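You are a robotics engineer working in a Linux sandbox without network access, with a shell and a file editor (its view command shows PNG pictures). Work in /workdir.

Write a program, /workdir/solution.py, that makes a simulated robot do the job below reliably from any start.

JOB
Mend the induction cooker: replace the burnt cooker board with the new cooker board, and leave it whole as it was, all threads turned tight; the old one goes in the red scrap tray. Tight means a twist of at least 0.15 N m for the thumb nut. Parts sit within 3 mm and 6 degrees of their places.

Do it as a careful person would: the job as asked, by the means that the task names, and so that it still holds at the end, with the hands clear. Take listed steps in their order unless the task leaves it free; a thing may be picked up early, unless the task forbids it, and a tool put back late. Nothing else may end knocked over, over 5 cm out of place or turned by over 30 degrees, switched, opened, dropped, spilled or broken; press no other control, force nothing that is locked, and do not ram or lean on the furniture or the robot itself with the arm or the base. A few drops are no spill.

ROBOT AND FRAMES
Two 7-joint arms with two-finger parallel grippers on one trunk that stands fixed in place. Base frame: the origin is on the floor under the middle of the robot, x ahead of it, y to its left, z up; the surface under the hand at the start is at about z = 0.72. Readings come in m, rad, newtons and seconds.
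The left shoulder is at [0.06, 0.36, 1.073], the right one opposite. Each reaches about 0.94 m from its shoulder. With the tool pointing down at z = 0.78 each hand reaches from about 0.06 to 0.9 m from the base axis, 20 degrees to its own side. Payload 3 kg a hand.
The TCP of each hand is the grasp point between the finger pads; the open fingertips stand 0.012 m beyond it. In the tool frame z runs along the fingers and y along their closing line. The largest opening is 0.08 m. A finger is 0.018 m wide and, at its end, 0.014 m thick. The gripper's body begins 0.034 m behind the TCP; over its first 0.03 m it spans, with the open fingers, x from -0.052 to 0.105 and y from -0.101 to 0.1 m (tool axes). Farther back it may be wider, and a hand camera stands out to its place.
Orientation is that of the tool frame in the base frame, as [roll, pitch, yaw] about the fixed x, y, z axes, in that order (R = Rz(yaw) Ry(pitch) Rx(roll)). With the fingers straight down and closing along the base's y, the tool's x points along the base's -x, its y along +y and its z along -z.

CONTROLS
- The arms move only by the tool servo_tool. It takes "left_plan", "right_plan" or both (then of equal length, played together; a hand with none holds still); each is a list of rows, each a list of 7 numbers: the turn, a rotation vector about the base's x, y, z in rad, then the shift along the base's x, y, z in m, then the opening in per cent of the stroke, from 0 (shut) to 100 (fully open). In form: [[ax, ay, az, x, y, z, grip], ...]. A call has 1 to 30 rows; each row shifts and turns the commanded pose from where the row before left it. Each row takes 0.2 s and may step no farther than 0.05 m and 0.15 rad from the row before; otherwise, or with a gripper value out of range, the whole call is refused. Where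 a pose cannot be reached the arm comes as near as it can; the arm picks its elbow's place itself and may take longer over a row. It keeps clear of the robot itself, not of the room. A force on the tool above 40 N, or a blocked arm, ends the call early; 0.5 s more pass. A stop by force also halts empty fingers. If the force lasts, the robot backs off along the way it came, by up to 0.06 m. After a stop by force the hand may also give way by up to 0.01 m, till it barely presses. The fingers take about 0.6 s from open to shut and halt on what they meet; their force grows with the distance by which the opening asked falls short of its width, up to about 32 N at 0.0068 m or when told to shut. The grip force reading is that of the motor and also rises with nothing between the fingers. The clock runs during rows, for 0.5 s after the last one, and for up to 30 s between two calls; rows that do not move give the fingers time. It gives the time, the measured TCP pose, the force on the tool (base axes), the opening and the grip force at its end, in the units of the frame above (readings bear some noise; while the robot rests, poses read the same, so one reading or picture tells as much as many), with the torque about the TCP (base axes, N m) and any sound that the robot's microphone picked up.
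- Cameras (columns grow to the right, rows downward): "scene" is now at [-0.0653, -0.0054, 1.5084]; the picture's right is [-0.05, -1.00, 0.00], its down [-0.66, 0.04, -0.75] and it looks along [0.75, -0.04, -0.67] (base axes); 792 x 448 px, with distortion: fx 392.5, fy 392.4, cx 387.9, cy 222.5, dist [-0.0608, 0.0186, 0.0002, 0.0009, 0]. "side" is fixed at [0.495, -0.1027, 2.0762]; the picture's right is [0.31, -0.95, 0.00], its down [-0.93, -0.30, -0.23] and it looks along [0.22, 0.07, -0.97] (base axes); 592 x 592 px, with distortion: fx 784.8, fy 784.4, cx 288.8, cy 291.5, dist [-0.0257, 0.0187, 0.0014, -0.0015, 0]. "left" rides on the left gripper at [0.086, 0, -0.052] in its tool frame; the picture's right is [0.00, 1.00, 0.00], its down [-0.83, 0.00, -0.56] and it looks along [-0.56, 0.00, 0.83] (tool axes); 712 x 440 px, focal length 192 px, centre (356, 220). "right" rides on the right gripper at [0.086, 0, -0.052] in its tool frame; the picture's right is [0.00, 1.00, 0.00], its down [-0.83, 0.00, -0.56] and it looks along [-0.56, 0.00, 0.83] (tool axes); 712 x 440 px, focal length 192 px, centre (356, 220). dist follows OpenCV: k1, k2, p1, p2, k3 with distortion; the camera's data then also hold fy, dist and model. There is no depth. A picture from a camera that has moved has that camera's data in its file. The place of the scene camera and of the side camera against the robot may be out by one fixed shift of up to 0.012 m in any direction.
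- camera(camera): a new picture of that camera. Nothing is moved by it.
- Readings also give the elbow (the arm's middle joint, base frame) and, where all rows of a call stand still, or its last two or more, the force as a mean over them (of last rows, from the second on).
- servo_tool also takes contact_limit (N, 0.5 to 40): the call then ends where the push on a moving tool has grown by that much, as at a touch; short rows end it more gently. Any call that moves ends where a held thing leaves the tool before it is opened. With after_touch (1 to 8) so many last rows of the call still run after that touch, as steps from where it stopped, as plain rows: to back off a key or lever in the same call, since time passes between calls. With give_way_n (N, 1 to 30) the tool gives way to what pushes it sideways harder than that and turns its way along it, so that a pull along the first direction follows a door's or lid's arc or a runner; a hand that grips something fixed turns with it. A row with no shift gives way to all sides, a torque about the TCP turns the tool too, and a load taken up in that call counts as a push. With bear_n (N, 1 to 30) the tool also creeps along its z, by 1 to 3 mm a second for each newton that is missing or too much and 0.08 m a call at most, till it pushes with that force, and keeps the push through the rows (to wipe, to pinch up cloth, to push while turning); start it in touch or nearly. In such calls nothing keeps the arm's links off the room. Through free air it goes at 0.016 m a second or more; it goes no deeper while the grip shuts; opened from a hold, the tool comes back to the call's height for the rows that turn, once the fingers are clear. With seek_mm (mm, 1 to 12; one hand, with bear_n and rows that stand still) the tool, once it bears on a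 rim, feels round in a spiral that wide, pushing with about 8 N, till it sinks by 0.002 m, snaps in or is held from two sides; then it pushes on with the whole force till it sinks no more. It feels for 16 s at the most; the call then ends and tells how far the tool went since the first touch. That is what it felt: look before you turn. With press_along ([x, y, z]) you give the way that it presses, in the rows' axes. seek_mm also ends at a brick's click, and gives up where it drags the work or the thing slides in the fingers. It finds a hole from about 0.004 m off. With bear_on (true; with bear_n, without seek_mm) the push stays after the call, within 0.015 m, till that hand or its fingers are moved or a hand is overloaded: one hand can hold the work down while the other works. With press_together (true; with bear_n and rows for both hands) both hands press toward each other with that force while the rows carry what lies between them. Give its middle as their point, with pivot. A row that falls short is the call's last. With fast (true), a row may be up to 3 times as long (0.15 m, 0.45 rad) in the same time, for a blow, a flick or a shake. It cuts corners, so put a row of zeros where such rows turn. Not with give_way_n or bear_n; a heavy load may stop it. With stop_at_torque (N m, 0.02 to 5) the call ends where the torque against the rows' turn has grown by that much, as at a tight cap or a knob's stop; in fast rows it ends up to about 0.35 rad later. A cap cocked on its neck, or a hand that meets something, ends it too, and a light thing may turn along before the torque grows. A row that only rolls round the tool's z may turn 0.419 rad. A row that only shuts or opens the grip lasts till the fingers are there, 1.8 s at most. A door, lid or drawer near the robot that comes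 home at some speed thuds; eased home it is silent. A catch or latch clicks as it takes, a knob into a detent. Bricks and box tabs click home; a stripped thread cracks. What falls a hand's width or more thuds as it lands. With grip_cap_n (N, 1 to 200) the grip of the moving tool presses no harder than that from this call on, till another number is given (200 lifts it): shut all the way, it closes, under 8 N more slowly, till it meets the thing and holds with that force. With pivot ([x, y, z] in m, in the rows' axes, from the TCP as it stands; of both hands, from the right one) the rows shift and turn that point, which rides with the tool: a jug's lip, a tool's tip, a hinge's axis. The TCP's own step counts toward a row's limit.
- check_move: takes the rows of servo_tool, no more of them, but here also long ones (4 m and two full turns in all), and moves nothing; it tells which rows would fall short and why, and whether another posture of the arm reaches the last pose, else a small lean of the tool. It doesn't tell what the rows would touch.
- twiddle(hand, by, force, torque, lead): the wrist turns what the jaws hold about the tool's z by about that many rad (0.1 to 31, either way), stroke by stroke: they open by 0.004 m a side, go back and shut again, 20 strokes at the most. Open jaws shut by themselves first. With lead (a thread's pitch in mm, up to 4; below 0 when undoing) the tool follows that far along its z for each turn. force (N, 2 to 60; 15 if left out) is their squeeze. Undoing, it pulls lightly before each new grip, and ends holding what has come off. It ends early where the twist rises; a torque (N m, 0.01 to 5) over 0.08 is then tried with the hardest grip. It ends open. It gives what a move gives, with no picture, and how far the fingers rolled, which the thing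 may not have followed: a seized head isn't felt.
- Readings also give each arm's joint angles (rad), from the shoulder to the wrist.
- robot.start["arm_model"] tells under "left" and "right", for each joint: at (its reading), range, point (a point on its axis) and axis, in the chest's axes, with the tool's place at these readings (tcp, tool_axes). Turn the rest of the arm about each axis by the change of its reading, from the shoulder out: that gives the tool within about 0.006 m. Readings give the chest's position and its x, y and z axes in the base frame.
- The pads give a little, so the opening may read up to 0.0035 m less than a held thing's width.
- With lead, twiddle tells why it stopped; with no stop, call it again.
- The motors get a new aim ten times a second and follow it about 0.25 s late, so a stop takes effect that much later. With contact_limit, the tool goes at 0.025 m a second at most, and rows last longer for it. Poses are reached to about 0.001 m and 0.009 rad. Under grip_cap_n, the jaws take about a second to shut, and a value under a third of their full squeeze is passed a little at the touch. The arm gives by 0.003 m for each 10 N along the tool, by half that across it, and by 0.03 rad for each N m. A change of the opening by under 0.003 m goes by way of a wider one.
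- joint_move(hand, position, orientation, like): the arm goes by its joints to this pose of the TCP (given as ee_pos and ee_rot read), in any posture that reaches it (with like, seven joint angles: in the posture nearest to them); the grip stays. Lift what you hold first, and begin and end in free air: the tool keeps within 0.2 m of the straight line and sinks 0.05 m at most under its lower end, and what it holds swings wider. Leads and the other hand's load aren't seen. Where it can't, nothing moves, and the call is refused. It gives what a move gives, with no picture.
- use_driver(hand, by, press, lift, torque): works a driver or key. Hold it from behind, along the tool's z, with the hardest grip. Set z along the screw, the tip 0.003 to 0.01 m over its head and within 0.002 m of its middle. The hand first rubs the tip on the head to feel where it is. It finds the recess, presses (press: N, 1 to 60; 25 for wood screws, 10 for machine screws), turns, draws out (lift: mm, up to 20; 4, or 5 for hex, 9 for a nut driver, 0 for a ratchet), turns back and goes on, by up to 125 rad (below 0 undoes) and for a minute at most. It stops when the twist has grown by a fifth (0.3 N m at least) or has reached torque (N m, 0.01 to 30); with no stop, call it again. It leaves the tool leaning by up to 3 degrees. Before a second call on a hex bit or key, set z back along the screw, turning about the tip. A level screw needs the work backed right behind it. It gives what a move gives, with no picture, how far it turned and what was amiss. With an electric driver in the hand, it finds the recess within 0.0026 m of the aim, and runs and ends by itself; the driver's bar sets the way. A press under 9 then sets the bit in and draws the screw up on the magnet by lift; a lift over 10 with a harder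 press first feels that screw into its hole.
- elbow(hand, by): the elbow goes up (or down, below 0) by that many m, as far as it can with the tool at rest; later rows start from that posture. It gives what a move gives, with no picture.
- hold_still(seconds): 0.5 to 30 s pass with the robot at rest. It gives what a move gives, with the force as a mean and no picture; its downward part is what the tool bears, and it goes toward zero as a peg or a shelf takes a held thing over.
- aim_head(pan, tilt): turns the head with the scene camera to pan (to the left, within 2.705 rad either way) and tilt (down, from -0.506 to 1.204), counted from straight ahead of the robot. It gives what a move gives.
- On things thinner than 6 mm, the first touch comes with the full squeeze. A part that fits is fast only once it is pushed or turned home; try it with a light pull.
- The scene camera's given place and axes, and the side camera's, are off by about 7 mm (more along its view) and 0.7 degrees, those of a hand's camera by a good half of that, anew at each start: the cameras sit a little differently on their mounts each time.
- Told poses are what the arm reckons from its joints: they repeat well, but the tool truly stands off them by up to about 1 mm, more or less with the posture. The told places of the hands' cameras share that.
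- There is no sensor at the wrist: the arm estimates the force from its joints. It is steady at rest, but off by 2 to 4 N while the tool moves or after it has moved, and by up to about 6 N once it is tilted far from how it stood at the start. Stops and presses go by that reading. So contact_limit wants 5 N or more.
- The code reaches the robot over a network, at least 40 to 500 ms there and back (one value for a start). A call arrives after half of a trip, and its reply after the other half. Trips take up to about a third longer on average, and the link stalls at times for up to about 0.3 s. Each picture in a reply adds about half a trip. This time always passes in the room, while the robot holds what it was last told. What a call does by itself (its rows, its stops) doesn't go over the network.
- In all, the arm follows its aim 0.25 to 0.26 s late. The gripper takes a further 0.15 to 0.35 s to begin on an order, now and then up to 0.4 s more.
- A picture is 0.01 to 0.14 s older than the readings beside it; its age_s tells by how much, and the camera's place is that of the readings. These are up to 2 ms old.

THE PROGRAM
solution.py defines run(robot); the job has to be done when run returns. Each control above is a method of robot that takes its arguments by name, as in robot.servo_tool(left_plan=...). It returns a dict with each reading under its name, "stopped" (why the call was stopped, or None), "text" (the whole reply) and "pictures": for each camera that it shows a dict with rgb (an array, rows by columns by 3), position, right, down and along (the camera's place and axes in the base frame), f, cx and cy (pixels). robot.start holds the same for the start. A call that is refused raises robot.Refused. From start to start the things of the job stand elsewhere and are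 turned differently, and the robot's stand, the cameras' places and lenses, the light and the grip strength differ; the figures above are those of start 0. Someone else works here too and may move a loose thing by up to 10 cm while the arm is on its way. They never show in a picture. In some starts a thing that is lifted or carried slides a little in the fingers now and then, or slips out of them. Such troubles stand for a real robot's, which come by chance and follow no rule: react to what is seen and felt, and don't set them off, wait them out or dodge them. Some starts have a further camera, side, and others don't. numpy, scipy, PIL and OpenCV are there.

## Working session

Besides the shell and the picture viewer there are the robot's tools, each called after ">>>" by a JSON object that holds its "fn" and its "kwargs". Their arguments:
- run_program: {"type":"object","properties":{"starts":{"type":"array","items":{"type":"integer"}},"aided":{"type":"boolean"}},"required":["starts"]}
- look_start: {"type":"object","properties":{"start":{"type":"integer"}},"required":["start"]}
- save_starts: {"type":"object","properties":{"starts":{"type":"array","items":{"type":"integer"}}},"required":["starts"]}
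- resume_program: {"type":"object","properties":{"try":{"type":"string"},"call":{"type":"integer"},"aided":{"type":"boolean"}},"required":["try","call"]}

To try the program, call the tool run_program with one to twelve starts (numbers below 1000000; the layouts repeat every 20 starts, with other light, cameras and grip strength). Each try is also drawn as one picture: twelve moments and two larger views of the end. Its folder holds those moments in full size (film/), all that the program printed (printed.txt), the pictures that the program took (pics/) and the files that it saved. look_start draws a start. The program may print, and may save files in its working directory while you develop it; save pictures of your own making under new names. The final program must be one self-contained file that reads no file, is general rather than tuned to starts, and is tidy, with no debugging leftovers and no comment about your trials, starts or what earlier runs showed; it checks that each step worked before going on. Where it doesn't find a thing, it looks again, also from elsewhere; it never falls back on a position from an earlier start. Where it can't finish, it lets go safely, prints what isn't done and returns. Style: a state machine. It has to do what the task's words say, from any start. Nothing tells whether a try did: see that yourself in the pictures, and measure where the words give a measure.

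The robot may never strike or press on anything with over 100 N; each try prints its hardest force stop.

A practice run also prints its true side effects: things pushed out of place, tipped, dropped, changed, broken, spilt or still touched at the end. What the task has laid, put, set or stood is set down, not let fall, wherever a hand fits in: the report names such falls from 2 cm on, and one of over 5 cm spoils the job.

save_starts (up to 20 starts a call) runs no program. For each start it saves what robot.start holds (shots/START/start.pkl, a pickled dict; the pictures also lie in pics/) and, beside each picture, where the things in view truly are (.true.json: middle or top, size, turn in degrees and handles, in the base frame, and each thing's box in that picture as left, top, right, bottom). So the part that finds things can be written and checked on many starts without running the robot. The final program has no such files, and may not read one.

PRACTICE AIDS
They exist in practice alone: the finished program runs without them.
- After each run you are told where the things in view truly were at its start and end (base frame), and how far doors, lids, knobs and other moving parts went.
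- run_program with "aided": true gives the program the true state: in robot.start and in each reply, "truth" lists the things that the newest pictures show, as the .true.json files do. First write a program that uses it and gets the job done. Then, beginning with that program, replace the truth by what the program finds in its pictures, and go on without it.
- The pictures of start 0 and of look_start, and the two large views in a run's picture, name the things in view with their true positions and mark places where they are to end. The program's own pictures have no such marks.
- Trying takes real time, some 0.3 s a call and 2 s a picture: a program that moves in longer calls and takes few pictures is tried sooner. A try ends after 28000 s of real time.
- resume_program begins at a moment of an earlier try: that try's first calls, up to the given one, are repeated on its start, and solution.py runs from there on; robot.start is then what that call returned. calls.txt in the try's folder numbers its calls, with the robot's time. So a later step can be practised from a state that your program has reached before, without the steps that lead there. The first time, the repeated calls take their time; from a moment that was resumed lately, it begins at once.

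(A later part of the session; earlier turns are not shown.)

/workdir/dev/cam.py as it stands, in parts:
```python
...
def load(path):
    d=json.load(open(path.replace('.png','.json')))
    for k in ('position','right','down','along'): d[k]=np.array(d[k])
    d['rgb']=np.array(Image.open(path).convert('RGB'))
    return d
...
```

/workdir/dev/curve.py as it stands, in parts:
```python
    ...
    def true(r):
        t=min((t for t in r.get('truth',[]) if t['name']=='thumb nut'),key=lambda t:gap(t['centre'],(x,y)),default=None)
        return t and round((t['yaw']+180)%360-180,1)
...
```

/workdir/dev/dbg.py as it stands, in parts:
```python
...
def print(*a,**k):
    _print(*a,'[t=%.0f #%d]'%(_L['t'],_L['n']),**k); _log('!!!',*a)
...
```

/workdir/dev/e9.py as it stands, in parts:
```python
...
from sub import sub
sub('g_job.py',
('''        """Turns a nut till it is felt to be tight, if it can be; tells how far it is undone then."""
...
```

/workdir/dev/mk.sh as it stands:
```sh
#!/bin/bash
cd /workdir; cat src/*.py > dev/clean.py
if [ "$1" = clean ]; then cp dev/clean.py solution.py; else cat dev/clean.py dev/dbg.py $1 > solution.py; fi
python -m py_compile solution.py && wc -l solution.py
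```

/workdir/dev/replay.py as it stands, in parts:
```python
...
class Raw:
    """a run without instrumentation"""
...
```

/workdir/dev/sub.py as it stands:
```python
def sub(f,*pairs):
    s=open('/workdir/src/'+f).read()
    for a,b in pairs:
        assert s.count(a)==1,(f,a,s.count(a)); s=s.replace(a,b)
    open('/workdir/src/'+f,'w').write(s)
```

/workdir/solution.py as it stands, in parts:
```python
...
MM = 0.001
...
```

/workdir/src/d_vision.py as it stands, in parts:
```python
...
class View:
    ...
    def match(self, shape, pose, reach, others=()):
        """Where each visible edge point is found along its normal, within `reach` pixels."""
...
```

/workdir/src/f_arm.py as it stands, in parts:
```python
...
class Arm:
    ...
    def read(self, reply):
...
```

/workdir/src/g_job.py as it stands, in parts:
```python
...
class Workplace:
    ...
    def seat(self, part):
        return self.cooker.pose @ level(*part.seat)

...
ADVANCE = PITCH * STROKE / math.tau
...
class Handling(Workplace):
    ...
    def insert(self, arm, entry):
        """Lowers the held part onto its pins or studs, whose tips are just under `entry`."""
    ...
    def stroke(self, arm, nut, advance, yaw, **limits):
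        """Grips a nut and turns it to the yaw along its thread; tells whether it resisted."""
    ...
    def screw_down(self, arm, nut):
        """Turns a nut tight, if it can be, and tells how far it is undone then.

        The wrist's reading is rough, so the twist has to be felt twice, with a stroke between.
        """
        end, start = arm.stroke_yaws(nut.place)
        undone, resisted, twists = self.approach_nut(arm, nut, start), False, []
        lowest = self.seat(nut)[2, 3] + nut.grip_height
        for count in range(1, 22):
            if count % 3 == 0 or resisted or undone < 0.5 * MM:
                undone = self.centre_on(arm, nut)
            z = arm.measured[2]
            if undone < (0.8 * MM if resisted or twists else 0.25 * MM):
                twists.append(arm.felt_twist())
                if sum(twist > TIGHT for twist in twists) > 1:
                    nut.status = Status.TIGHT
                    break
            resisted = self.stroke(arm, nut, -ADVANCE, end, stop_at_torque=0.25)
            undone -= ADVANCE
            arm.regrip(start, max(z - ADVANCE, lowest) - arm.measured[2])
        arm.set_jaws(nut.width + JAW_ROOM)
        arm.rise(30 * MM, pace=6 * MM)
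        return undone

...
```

```bash
cd /workdir; cat dev/turns2.py | head -30; OMP_NUM_THREADS=1 python dev/turns2.py 039 2>&1 | tail -14; grep -n "=====" runs/039_start302/dbg.txt | cut -c1-120 | tail -14; awk -F'#' '{split($2,a," "); if(a[1]>=505 && a[1]<=548) print}' runs/039_start302/dbg.txt | cut -c1-190
```

```text
import re,sys,glob,numpy as np
tot=[]
for f in sorted(glob.glob(f'/workdir/runs/{sys.argv[1]}_start*/dbg.txt')):
    L=open(f).read().splitlines(); E=eval([l for l in L if ' END ' in l][-1].split('END')[1])
    if len(E)<3: print(f,E); continue
    front=min(E); rest=sorted((e for e in E if e is not front),key=lambda e:e[1]); E=rest+[front]
    N=np.array([complex(*e[:2]) for e in E]); N0=np.array([808-69j,808+89j,663+10j]); a=np.degrees(np.angle(np.vdot(N0-N0.mean(),N-N.mean())))
    out=[]
    for name,e in zip(('right','left','front'),E):
        i=[k for k,l in enumerate(L) if '===== TIGHTEN '+name in l][-1]; j=[k for k,l in enumerate(L) if k>i and '=====' in l][0]
        pat=r'see %s thumb nut True .* y(\S+) t.*true\(\S+ \S+ (\S+) y(\S+) '%name
        after=[m for l in L[i:] if (m:=re.search(pat,l))][0]; before=[m for l in L[:i] if (m:=re.search(pat,l))][-1]
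        t=((e[2]-a)-(float(before[3])-float(after[1]))+180)%360-180; tot.append(t)
        out.append('%s %4.0f %-22s'%(name,t,','.join('%.2f'%float(l.split()[-1]) for l in L[i:j] if '< felt_twist' in l)))
    print(f.split('/')[-2][-3:],' | '.join(out))
print(np.mean(tot),np.std(tot),min(tot),max(tot))
212 right  -38 0.14,0.56,0.33         | left  -35 0.40,0.37              | front  -39 0.31,0.21,0.28        
213 right  -38 0.03,0.44,0.41         | left  -37 0.41,0.35              | front  -39 0.28,0.32             
215 right  -38 0.34,0.33              | left  -35 0.27,0.32              | front  -41 0.30,0.23,0.21,0.29   
216 right  -38 0.32,0.41              | left  -37 0.40,0.30              | front  -37 0.41,0.35             
218 right  -40 0.30,0.34              | left  -31 0.39,0.34              | front  -41 0.37,0.31             
219 right  -39 0.31,0.26              | left  -35 0.38,0.28              | front  -36 0.32,0.34             
302 right  -44 0.06,0.35,0.38         | left  -38 0.42,0.33              | front   -9 0.37,0.36             
304 right  -39 0.30,0.39              | left  -36 0.43,0.34              | front  -36 0.37,0.32             
007 right  -45 0.05,0.22,0.37,0.42    | left  -41 0.35,0.42              | front  -41 0.42,0.52             
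028 right  -43 0.10,0.28,0.32         | left  -36 0.26,0.43              | front  -39 0.39,0.24,0.30        
049 right  -37 0.09,0.40,0.30         | left  -37 0.42,0.29              | front  -38 0.38,0.37             
062 right  -38 0.14,0.34,0.50         | left  -37 0.33,0.30              | front  -38 0.28,0.22,0.41        
-37.34934155828996 5.524279100676055 -44.64291903399305 -8.695180626036887
352: 407.1 #215 ===== LIFT_OUT coil | LOO LOO LOO MOU MOU LOO LOO LOO drawn 71
386: 437.4 #235 ===== SCRAP burnt board | LOO LOO LOO MOU LOO LOO LOO LOO drawn 71
423: 474.4 #259 ===== SEAT new board | LOO LOO LOO SCR LOO LOO LOO LOO drawn 71
468: 518.8 #288 ===== SEAT new board | LOO LOO LOO SCR LOO LOO LOO LOO drawn 71
507: 562.3 #313 ===== SEAT coil | LOO LOO MOU SCR LOO LOO LOO LOO drawn 71
546: 596.9 #337 ===== SCREW_ON left thumb nut | LOO LOO MOU SCR MOU LOO LOO LOO drawn 71
584: 625.2 #361 ===== TIGHTEN left thumb nut | LOO LOO MOU SCR MOU LOO LOO MOU drawn 71
699: 771.3 #449 ===== SCREW_ON front thumb nut | LOO LOO MOU SCR MOU LOO LOO TIG drawn 71
743: 811.5 #478 ===== TIGHTEN front thumb nut | LOO LOO MOU SCR MOU LOO MOU TIG drawn 71
834: 921.8 #540 ===== TIGHTEN front thumb nut | LOO LOO MOU SCR MOU LOO MOU TIG drawn 71
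916: 987.9 #604 ===== SCREW_ON right thumb nut | LOO LOO MOU SCR MOU LOO TIG TIG drawn 71
954:1020.3 #628 ===== TIGHTEN right thumb nut | LOO LOO MOU SCR MOU MOU TIG TIG drawn 71
1095:1177.2 #740 ===== PUT_BACK cooker | LOO LOO MOU SCR MOU TIG TIG TIG drawn 71
1109:1197.7 #750 ===== None | LOO LOO MOU SCR MOU TIG TIG TIG drawn -0
 879.2 #505    . r 15 [586.7, 9.4, 782.1] F [-4.0, -1.4, 1.7] Tz -0.1 w 0.0208
 882.4 #506    . r 11 [587.4, 9.3, 782.6] F [-0.5, 0.6, -0.1] Tz -0.1 w 0.0286
 882.4 #506 > centre_on right front thumb nut
 882.4 #507   see cooker True (668.6 8.7 719.9 y0.1 t0.1) 0.87/0.50 [507] true(669 9 720 y0 t0)
 882.4 #507   see front thumb nut True (586.5 8.5 764.4 y0.1 t0.0) 0.85/0.50 [507] true(587 9 765 y84 t0)
 883.2 #508    . r 1 [587.3, 8.9, 780.4] F [-0.5, 1.2, 0.9] Tz -0.06 w 0.0286
 883.2 #508 < centre_on 0.0005
 886.4 #509    . r 15 [586.8, 8.9, 780.4] F [-1.1, 4.3, 0.9] Tz -0.15 w 0.0208 stopped in row 11 (right hand): the torque grew by the amount asked; the commanded pose is now the measured one
 888.9 #510    . r 8 [586.1, 8.7, 780.5] F [-0.7, 2.0, 0.0] Tz -0.12 w 0.0286
 888.9 #510 > centre_on right front thumb nut
 888.9 #511   see cooker True (668.6 8.5 719.9 y0.1 t0.1) 0.85/0.50 [511] true(669 9 720 y0 t0)
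 888.9 #511   see front thumb nut True (586.6 8.3 764.0 y0.1 t0.0) 0.81/0.50 [511] true(587 9 764 y-47 t0)
 889.8 #512    . r 1 [588.1, 8.4, 780.4] F [-0.6, 1.6, 1.5] Tz -0.1 w 0.0286
 889.8 #512 < centre_on 0.0001
 889.8 #512 > felt_twist
 890.8 #513    . r 2 [588.1, 8.3, 780.2] F [-0.8, 1.8, -0.8] Tz -0.03 w 0.0286
 891.7 #514    . r 2 [588.0, 8.3, 780.1] F [-0.1, 0.5, -0.4] Tz -0.09 w 0.0286
 892.6 #515    . r 2 [588.0, 8.2, 780.1] F [0.1, 1.8, 0.7] Tz -0.05 w 0.0286
 893.6 #516    . r 2 [588.0, 8.2, 780.0] F [-0.4, 2.5, 0.6] Tz -0.04 w 0.0286
 894.5 #517    . r 2 [588.1, 8.2, 779.9] F [-1.4, 0.8, 0.9] Tz -0.08 w 0.0286
 895.5 #518    . r 2 [588.0, 8.1, 779.9] F [0.1, 0.1, 1.2] Tz -0.05 w 0.0286
 896.4 #519    . r 2 [588.2, 8.6, 780.1] F [-1.2, 0.5, 0.4] Tz -0.04 w 0.0286
 897.4 #520    . r 1 [588.0, 8.4, 780.1] F [-0.8, 1.1, 0.3] Tz 0.07 w 0.0213
 898.4 #521    . r 2 [588.0, 8.4, 780.1] F [-0.2, 1.1, 0.5] Tz 0.23 w 0.0213
 899.3 #522    . r 2 [587.9, 8.4, 780.1] F [0.4, 0.7, 1.5] Tz 0.13 w 0.0213
 900.2 #523    . r 2 [588.0, 8.4, 780.1] F [-0.5, 0.4, 1.4] Tz 0.02 w 0.0213
 901.2 #524    . r 2 [587.9, 8.4, 780.1] F [-1.0, 1.1, 1.1] Tz -0.11 w 0.0211
 902.1 #525    . r 2 [587.9, 8.4, 780.1] F [-1.2, 0.3, 1.8] Tz -0.06 w 0.0208
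 903.1 #526    . r 2 [587.9, 8.3, 780.1] F [0.7, 1.7, 0.7] Tz -0.07 w 0.0208
 904.0 #527    . r 2 [587.8, 8.4, 780.1] F [-0.7, 0.9, 0.1] Tz 0.1 w 0.0208
 905.0 #528    . r 2 [587.8, 8.4, 780.1] F [-1.6, 0.1, 2.1] Tz 0.03 w 0.0208
 905.9 #529    . r 2 [587.7, 8.4, 780.1] F [0.2, 2.0, -0.2] Tz 0.11 w 0.0208
 906.9 #530    . r 2 [587.6, 8.4, 780.1] F [-2.9, 0.6, 1.9] Tz 0.35 w 0.0208
 907.8 #531    . r 2 [587.6, 8.5, 780.1] F [0.0, 1.1, 0.0] Tz 0.37 w 0.0208
 908.8 #532    . r 2 [587.6, 8.5, 780.1] F [1.5, 2.9, 0.7] Tz 0.31 w 0.0208
 909.7 #533    . r 2 [587.7, 8.3, 780.1] F [-2.1, 1.2, 1.0] Tz 0.27 w 0.0211
 910.7 #534    . r 2 [587.7, 8.3, 780.1] F [-2.5, -0.6, 1.4] Tz 0.19 w 0.0213
 911.6 #535    . r 2 [587.6, 8.4, 780.1] F [-0.9, 0.6, 1.6] Tz 0.23 w 0.0213
 912.6 #536    . r 2 [587.6, 8.4, 780.2] F [-2.4, 0.0, 3.4] Tz 0.23 w 0.0213
 912.6 #536 < felt_twist 0.3976
 915.9 #537    . r 12 [588.4, 7.8, 780.1] F [-1.5, -2.0, 4.3] Tz 0.22 w 0.0213
 918.7 #538    . r 11 [588.1, 8.4, 778.9] F [-1.5, 1.3, 2.2] Tz -0.07 w 0.0291 stopped in row 7 (right hand): the force on the tool passed its limit at 40 N (the readings are from after the 
 918.7 #538 !!! While trying to turn the front thumb nut tight: stopped in row 7 (right hand): the force on the tool passed its limit at 40 N (the readings are from after the stop)
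 918.7 #538 > let_go right
 919.8 #539    . r 1 [588.0, 8.5, 778.9] F [-1.3, 0.9, 0.6] Tz -0.11 w 0.0372
 921.8 #540    . r 7 [587.9, 9.2, 840.1] F [0.1, 0.8, -0.1] Tz -0.1 w 0.0372
 921.8 #540 > let_go left
 921.8 #540 > let_go right
 921.8 #540 > let_go left
 921.8 #540 > let_go right
 921.8 #540 > let_go left
 921.8 #540 ===== TIGHTEN front thumb nut | LOO LOO MOU SCR MOU LOO MOU TIG drawn 71
 921.8 #540 > locate right cooker
 923.1 #541    . r 4 [667.9, 9.0, 840.1] F [-1.1, 2.0, 1.2] Tz -0.15 w 0.0801
 923.1 #542   see cooker True (668.7 9.5 719.8 y0.3 t0.0) 0.84/0.50 [542] true(669 9 720 y0 t0)
 928.4 #543    . r 23 [585.6, 8.6, 797.5] F [-0.5, 1.1, 1.4] Tz -0.02 w 0.0304
 928.4 #543 > centre_on right front thumb nut
 928.4 #544   see cooker True (668.5 9.1 720.0 y0.2 t0.0) 0.91/0.50 [544] true(669 9 720 y0 t0)
 928.4 #544   see front thumb nut True (586.4 8.8 764.1 y0.2 t0.0) 0.85/0.50 [544] true(587 9 764 y-51 t0)
 929.2 #545    . r 1 [587.7, 8.7, 799.1] F [-0.8, 2.2, 0.5] Tz 0.01 w 0.0304
 929.2 #545 < centre_on 0.0001
 931.1 #546    . r 6 [587.8, 9.0, 780.2] F [-1.4, 2.6, 0.8] Tz -0.06 w 0.0304
 931.1 #546 > centre_on right front thumb nut
 931.1 #547   see cooker True (668.6 9.2 720.3 y0.2 t0.1) 0.85/0.50 [547] true(669 9 720 y0 t0)
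 931.1 #547   see front thumb nut True (586.5 8.9 764.5 y0.2 t0.0) 0.87/0.50 [547] true(587 9 764 y-51 t0)
 932.0 #548    . r 1 [587.9, 9.2, 780.6] F [-1.6, 2.0, 0.8] Tz -0.05 w 0.0304
 932.0 #548 < centre_on 0.0002
 932.0 #548 > centre_on right front thumb nut
```

```bash
cd /workdir && ls runs/039_start302/film | head -20; grep -n "mount" runs/039_start302/dbg.txt; awk -F'#' '{split($2,a," "); if(a[1]>=476 && a[1]<=505) print}' runs/039_start302/dbg.txt | cut -c1-150; grep "#538" runs/039_start302/dbg.txt | head -1; python -c "
exec(open('dev/replay.py').read())
R=Raw('039_start302')
a=[cv2.imread(R.files[n]) for n in (511,542,544,547)]
a=[cv2.resize(x,None,fx=1.2,fy=1.2,interpolation=cv2.INTER_CUBIC) for x in a]
cv2.imwrite('/tmp/v.png',np.vstack([np.hstack(a[:2]),np.hstack(a[2:])]))"
```

```text
00_0s.png
01_37s.png
02_86s.png
03_143s.png
04_201s.png
05_283s.png
06_398s.png
07_551s.png
08_726s.png
09_897s.png
10_1049s.png
11_1201s.png
19:  20.4 #16   mount [ 1.3  0.7 -9.7] [ 5.6  1.3 -4. ]
34:  40.3 #30   mount [-2.3  4.5  1.6] [-6.5 -4.5  0.2]
631: 711.0 #392    . l 15 [733.0, 88.9, 781.5] F [1.2, -1.8, -1.0] Tz 0.14 w 0.0208 stopped in row 9 (left hand): the torque grew by the amount asked; the commanded pose is now the measured one
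790: 886.4 #509    . r 15 [586.8, 8.9, 780.4] F [-1.1, 4.3, 0.9] Tz -0.15 w 0.0208 stopped in row 11 (right hand): the torque grew by the amount asked; the commanded pose is now the measured one
881: 959.1 #575    . r 12 [587.3, 8.8, 780.5] F [-0.9, 1.1, 0.9] Tz -0.11 w 0.0211 stopped in row 9 (right hand): the torque grew by the amount asked; the commanded pose is now the measured one
1027:1121.0 #683    . r 12 [731.6, -70.5, 780.5] F [-2.0, 2.0, 2.3] Tz -0.07 w 0.0213 stopped in row 8 (right hand): the torque grew by the amount asked; the commanded pose is now the measured one
1060:1148.8 #711    . r 12 [731.3, -71.9, 780.4] F [-1.2, 1.6, 2.3] Tz 0.03 w 0.0208 stopped in row 4 (right hand): the torque grew by the amount asked; the commanded pose is now the measured one
 807.9 #476    . r 1 [586.9, 10.0, 787.1] F [-5.6, 0.6, -1.9] Tz -0.05 w 0.0208
 807.9 #476 < comes_free False
 809.9 #477    . r 1 [586.9, 10.1, 787.2] F [0.4, 0.9, 1.3] Tz -0.02 w 0.0346
 811.5 #478    . r 5 [587.5, 9.9, 817.3] F [1.0, 1.2, -1.1] Tz -0.02 w 0.0346
 811.5 #478 ===== TIGHTEN front thumb nut | LOO LOO MOU SCR MOU LOO MOU TIG drawn 71
 811.5 #478 > locate right cooker
 814.4 #479    . r 12 [669.2, 10.4, 840.3] F [0.0, 1.5, 0.6] Tz -0.04 w 0.0801
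 814.4 #480   see cooker True (668.9 9.7 720.0 y0.1 t0.0) 0.86/0.50 [480] true(669 9 720 y0 t0)
 819.5 #481    . r 22 [586.8, 11.0, 805.1] F [0.7, 0.2, 0.5] Tz 0.01 w 0.0304
 819.5 #481 > centre_on right front thumb nut
 819.5 #482   see cooker True (668.8 9.4 719.8 y0.1 t0.0) 0.91/0.50 [482] true(669 9 720 y0 t0)
 819.5 #482   see front thumb nut True (586.7 9.2 769.3 y0.1 t0.0) 0.79/0.50 [482] true(587 9 770 y116 t0)
 820.3 #483    . r 1 [587.9, 9.7, 803.7] F [-0.2, 1.4, 0.5] Tz -0.09 w 0.0304
 820.3 #483 < centre_on 0.0055
 822.1 #484    . r 6 [588.2, 9.3, 786.0] F [0.2, 1.0, -0.2] Tz -0.04 w 0.0304
 822.1 #484 > centre_on right front thumb nut
 822.1 #485   see cooker True (668.9 9.5 719.9 y0.1 t0.0) 0.86/0.50 [485] true(669 9 720 y0 t0)
 822.1 #485   see front thumb nut True (586.8 9.3 769.5 y0.1 t0.0) 0.86/0.50 [485] true(587 9 770 y116 t0)
 823.0 #486    . r 1 [588.1, 9.3, 786.1] F [0.3, 1.1, 0.2] Tz -0.04 w 0.0304
 823.0 #486 < centre_on 0.0056
 826.9 #487    . r 15 [587.1, 9.9, 785.3] F [-0.8, 0.3, 0.9] Tz -0.04 w 0.0213
 829.9 #488    . r 11 [587.0, 10.2, 786.3] F [0.8, 2.0, -0.7] Tz -0.08 w 0.0294
 833.6 #489    . r 15 [586.9, 9.8, 785.8] F [-0.8, 1.3, 0.7] Tz -0.04 w 0.0211
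 836.8 #490    . r 11 [587.3, 9.3, 785.8] F [0.5, 2.1, 1.6] Tz -0.1 w 0.0291
 836.8 #490 > centre_on right front thumb nut
 836.8 #491   see cooker True (668.8 9.6 720.2 y0.0 t0.0) 0.87/0.50 [491] true(669 9 720 y0 t0)
 836.8 #491   see front thumb nut True (586.7 9.6 768.5 y0.0 t0.0) 0.87/0.50 [491] true(587 9 769 y18 t0)
 837.6 #492    . r 1 [587.1, 9.5, 785.0] F [0.8, 1.5, 1.2] Tz -0.06 w 0.0291
 837.6 #492 < centre_on 0.0043
 841.6 #493    . r 15 [586.9, 9.8, 784.6] F [-4.6, 2.0, 0.8] Tz -0.09 w 0.0208
 844.7 #494    . r 11 [587.9, 9.1, 785.5] F [-0.2, 1.4, 1.1] Tz -0.12 w 0.0286
 848.5 #495    . r 15 [586.9, 10.2, 784.9] F [-2.0, 1.6, 0.2] Tz -0.04 w 0.0213
 852.0 #496    . r 11 [588.0, 9.2, 785.5] F [0.4, 1.8, 0.8] Tz -0.02 w 0.0294
 855.9 #497    . r 15 [587.1, 10.0, 784.9] F [-2.1, 1.4, 0.0] Tz -0.01 w 0.0208
 859.1 #498    . r 11 [587.9, 9.6, 785.2] F [0.1, 1.9, -0.1] Tz 0.0 w 0.0289
 859.1 #498 > centre_on right front thumb nut
 859.1 #499   see cooker True (668.5 9.3 719.7 y-0.0 t0.1) 0.85/0.50 [499] true(669 9 720 y0 t0)
 859.1 #499   see front thumb nut True (586.4 9.3 766.1 y-0.0 t0.0) 0.81/0.50 [499] true(587 9 767 y51 t0)
 860.0 #500    . r 1 [588.0, 9.4, 782.6] F [-0.2, 1.2, 0.9] Tz 0.02 w 0.0289
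 860.0 #500 < centre_on 0.0024
 863.9 #501    . r 15 [586.9, 9.5, 782.1] F [0.4, 4.1, 1.1] Tz -0.03 w 0.0208
 867.0 #502    . r 11 [586.9, 9.1, 782.4] F [0.1, 1.7, 0.8] Tz -0.13 w 0.0289
 871.5 #503    . r 15 [586.9, 9.2, 781.9] F [-0.3, 1.9, 0.9] Tz -0.1 w 0.0216
 875.5 #504    . r 11 [587.8, 8.8, 782.7] F [-0.5, 1.3, 0.7] Tz -0.11 w 0.0294
 879.2 #505    . r 15 [586.7, 9.4, 782.1] F [-4.0, -1.4, 1.7] Tz -0.1 w 0.0208
 918.7 #538    . r 11 [588.1, 8.4, 778.9] F [-1.5, 1.3, 2.2] Tz -0.07 w 0.0291 stopped in row 7 (right hand): the force on the tool passed its limit at 40 N (the readings are from after the stop); the commanded pose is now the me
```

View /tmp/v.png

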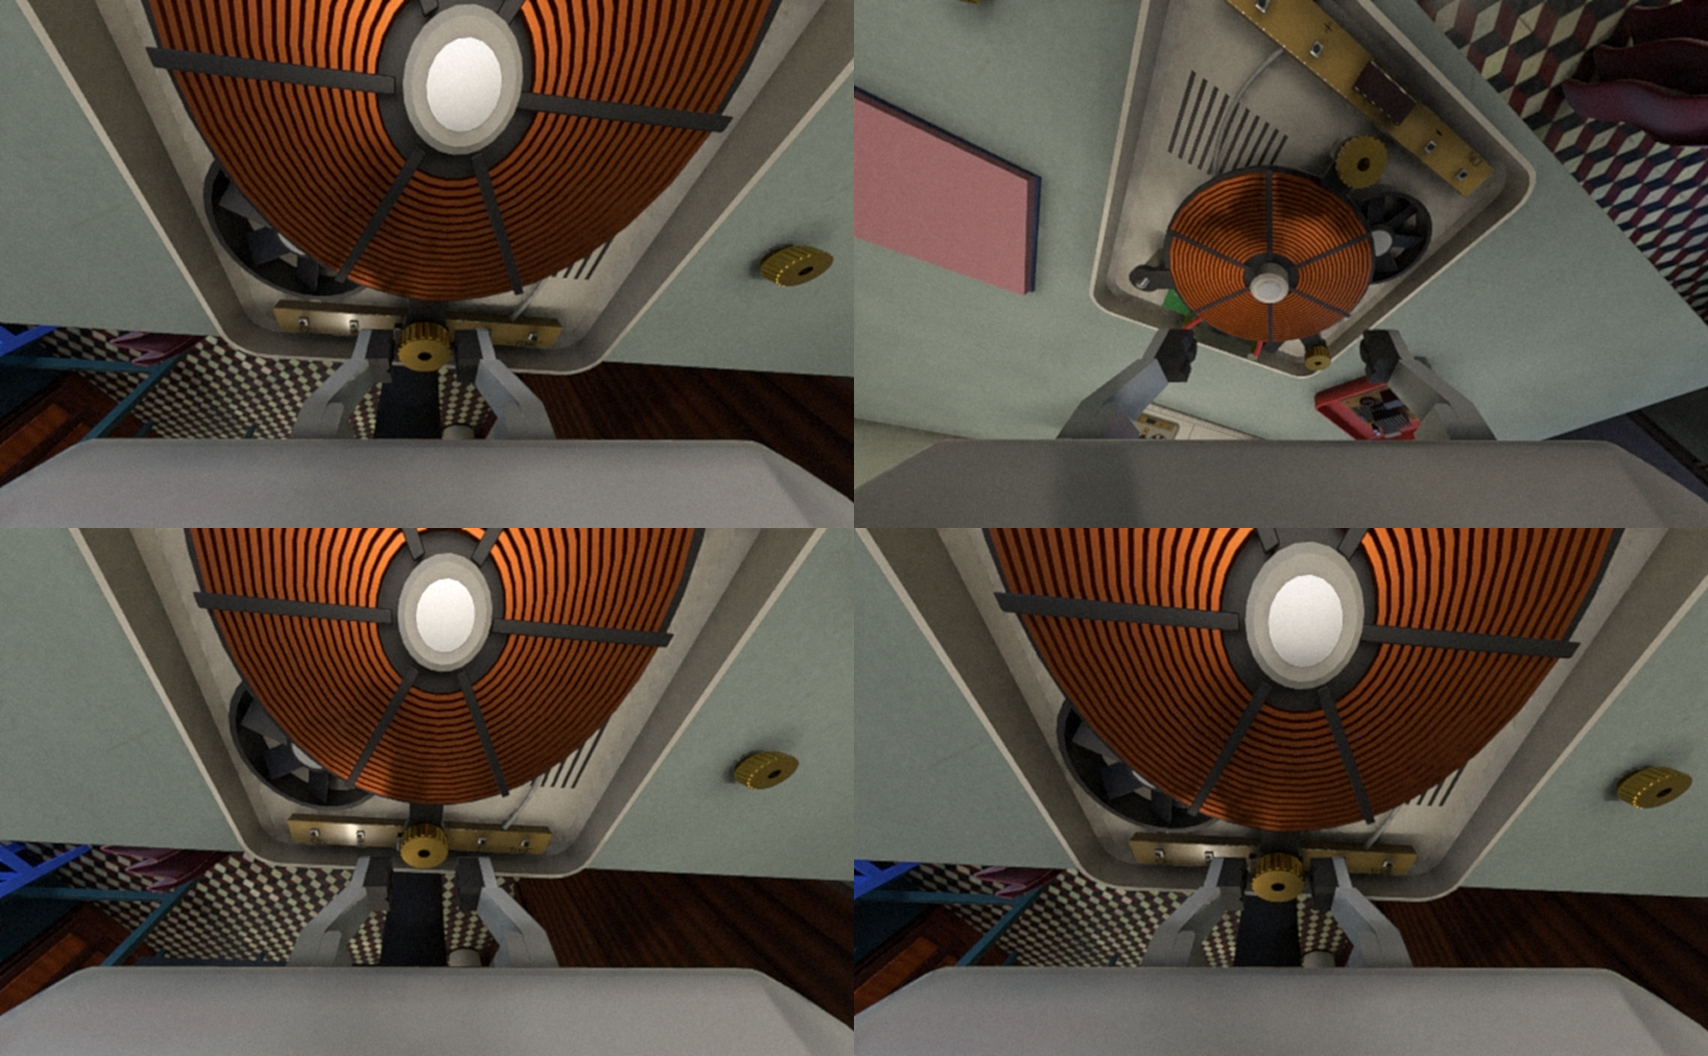

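View /workdir/runs/039_start302/film.png

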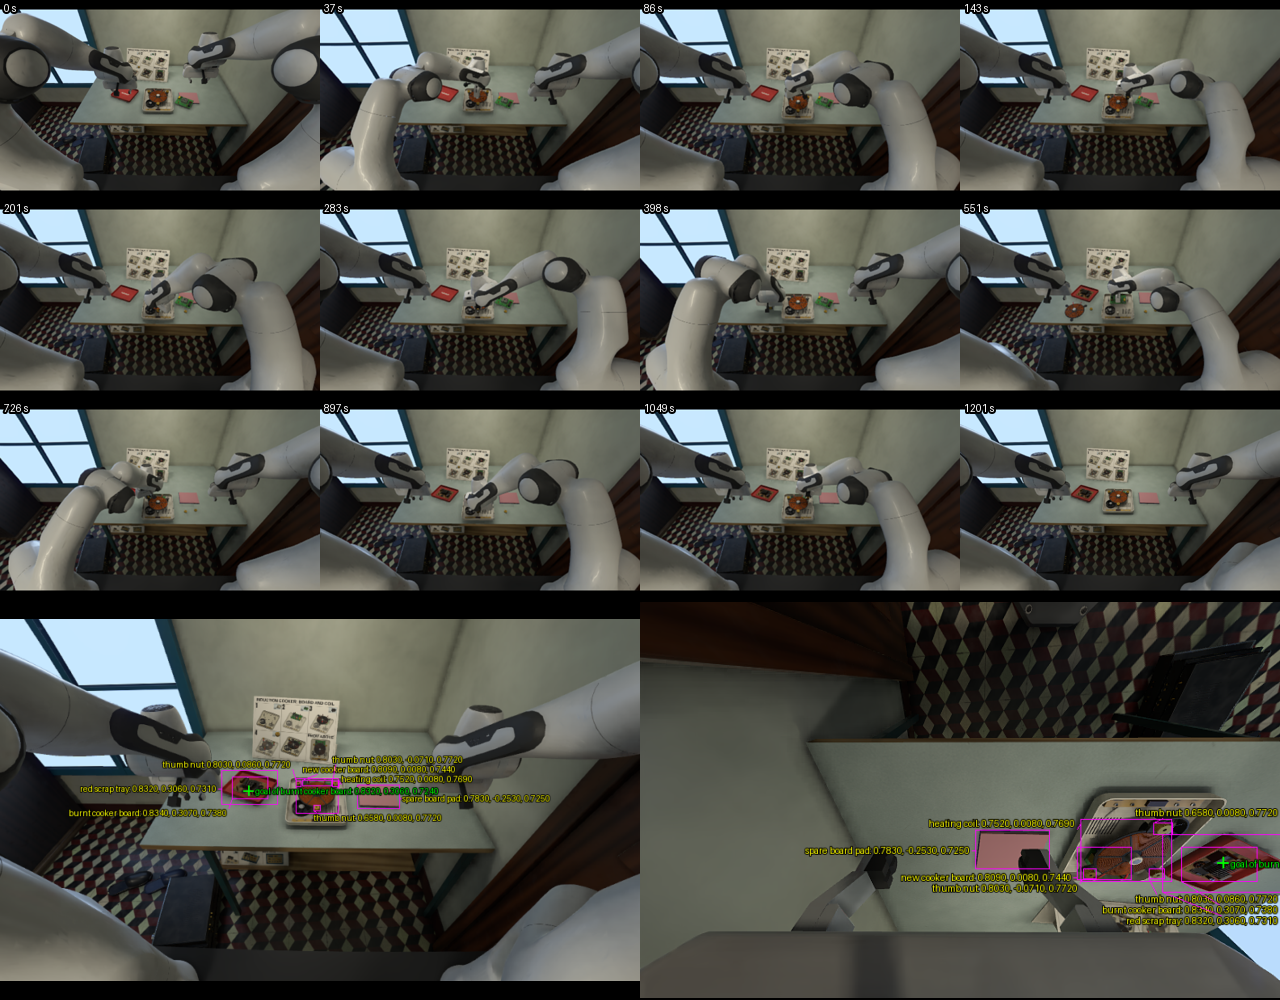

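```bash
cd /workdir && cat > /tmp/t.py <<'EOF'
import re,glob,ast,numpy as np
rows=[]
for f in sorted(glob.glob('runs/0[23]*_start*/dbg.txt')):
    st=''
    for l in open(f):
        if '=====' in l: st=l.split('=====')[1].split('|')[0].strip()
        m=re.match(r'\s*[\d.]+ #(\d+)\s+\. (\w) (\d+) (\[.*?\]) F (\[.*?\]) Tz (\S+) w (\S+)(.*)',l)
        if m and st.startswith(('TIGHTEN','UNSCREW')) and int(m[3])>=8 and 0.019<float(m[7])<0.031:
            p=ast.literal_eval(m[4])
            if 770<p[2]<783: rows.append((p[2],f.split('/')[1],m[1],st[:13],m[2],m[3],float(m[7]),m[5],m[8][:60]))
rows.sort(); print(len(rows))
for r in rows[:22]: print(*r)
z=np.array([r[0] for r in rows]); print(np.histogram(z,np.arange(778,783.1,.5))[0])
EOF
python /tmp/t.py; python - <<'EOF'
import json
J=json.load(open('/workdir/shots/302/pics/000_scene.true.json')); J=J if isinstance(J,list) else J.get('things',J)
for t in J:
    if 'coil' in t['name'] or 'nut' in t['name']: print(t)
EOF
```

```text
2612
778.9 021_start44 721 TIGHTEN right r 15 0.0208 [0.0, 0.8, -0.7]  stopped in row 11 (right hand): the torque grew by the amou
778.9 032_start203 645 TIGHTEN right r 12 0.0216 [-2.7, -1.6, 2.3]  stopped in row 7 (right hand): the torque grew by the amoun
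778.9 039_start302 538 TIGHTEN front r 11 0.0291 [-1.5, 1.3, 2.2]  stopped in row 7 (right hand): the force on the tool passed
779.0 024_start102 449 TIGHTEN left  l 12 0.0216 [1.1, 0.8, 1.0]  stopped in row 7 (left hand): the torque grew by the amount
779.0 026_start92 457 TIGHTEN left  l 12 0.0209 [-1.0, 0.7, 1.2]  stopped in row 3 (left hand): the torque grew by the amount
779.0 027_start78 582 TIGHTEN front r 11 0.0287 [0.7, 1.0, 1.4] 
779.0 039_start5028 387 TIGHTEN left  l 12 0.021 [-0.2, -1.6, -1.2] 
779.1 022_start58 419 TIGHTEN left  l 15 0.0208 [0.7, -1.6, 1.0]  stopped in row 11 (left hand): the torque grew by the amoun
779.1 032_start201 581 TIGHTEN right r 15 0.0208 [-0.4, -2.2, 1.4]  stopped in row 11 (right hand): the torque grew by the amou
779.2 027_start66 420 TIGHTEN left  l 12 0.0208 [0.0, 3.2, 0.2]  stopped in row 8 (left hand): the torque grew by the amount
779.2 027_start75 544 TIGHTEN front r 15 0.0207 [-1.2, -0.1, 1.6]  stopped in row 12 (right hand): the torque grew by the amou
779.2 039_start219 652 TIGHTEN right r 12 0.0214 [-0.5, -2.6, 1.9] 
779.3 024_start101 563 TIGHTEN right r 12 0.0209 [-2.8, -0.6, 2.7]  stopped in row 12 (right hand): the torque grew by the amou
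779.4 024_start109 529 TIGHTEN front r 15 0.0208 [1.2, -2.2, 1.6]  stopped in row 11 (right hand): the torque grew by the amou
779.4 039_start219 542 TIGHTEN front r 12 0.0214 [0.7, 0.7, 0.7] 
779.5 023_start61 176 UNSCREW front r 9 0.0208 [1.6, -1.6, -0.1] 
779.5 032_start200 488 TIGHTEN front r 11 0.0294 [-0.4, 0.1, -0.8] 
779.5 032_start202 720 TIGHTEN right r 11 0.0293 [0.6, 1.0, -0.1] 
779.5 032_start207 571 TIGHTEN front r 12 0.0208 [2.9, -1.4, -0.3] 
779.5 032_start209 402 TIGHTEN left  l 12 0.0209 [1.4, -3.0, 0.3] 
779.5 032_start211 399 TIGHTEN left  l 12 0.0208 [-1.3, 0.6, 3.4]  stopped in row 7 (left hand): the torque grew by the amount
779.6 021_start53 644 TIGHTEN right r 11 0.0294 [-0.1, -0.1, 0.2] 
[  0   3  12  37 123 255 361 449 590 782]
{'name': 'heating coil', 'centre': [0.757, 0.01, 0.769], 'size': [0.18, 0.209, 0.021], 'yaw': -90.0, 'tilt': 0, 'foot_top_z': [0.758, 0.779], 'box': [366, 196, 417, 239]}
{'name': 'thumb nut', 'centre': [0.808, -0.069, 0.772], 'size': [0.022, 0.021, 0.014], 'yaw': -90.0, 'tilt': 0, 'foot_top_z': [0.764, 0.779], 'box': [411, 199, 418, 206]}
{'name': 'thumb nut', 'centre': [0.808, 0.089, 0.772], 'size': [0.022, 0.021, 0.014], 'yaw': -90.0, 'tilt': 0, 'foot_top_z': [0.764, 0.779], 'box': [365, 199, 372, 206]}
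{'name': 'thumb nut', 'centre': [0.663, 0.01, 0.772], 'size': [0.022, 0.021, 0.014], 'yaw': -90.0, 'tilt': 0, 'foot_top_z': [0.764, 0.779], 'box': [387, 228, 395, 236]}
```

```bash
cd /workdir && python - <<'EOF'
import sys; sys.path.insert(0,'dev')
from sub import sub
sub('g_job.py',
("lowest = self.seat(nut)[2, 3] + nut.grip_height\n","lowest = self.seat(nut)[2, 3] + nut.grip_height + 0.5 * MM  # the fingertips have to clear the coil\n"),
("resisted = self.stroke(arm, nut, -ADVANCE, end, stop_at_torque=0.25)","resisted = self.stroke(arm, nut, -np.clip(undone, 0, ADVANCE), end, stop_at_torque=0.25)"))
EOF
dev/mk.sh clean; cp solution.py dev/final_040.py; md5sum solution.py; awk 'length>120' solution.py | wc -l; python -m pyflakes solution.py 2>&1 | head
```

```text
1728 solution.py
3fa6c3bedcbaa5b850cc6bdb89f7eb6b  solution.py
0
python3.13: No module named pyflakes
```

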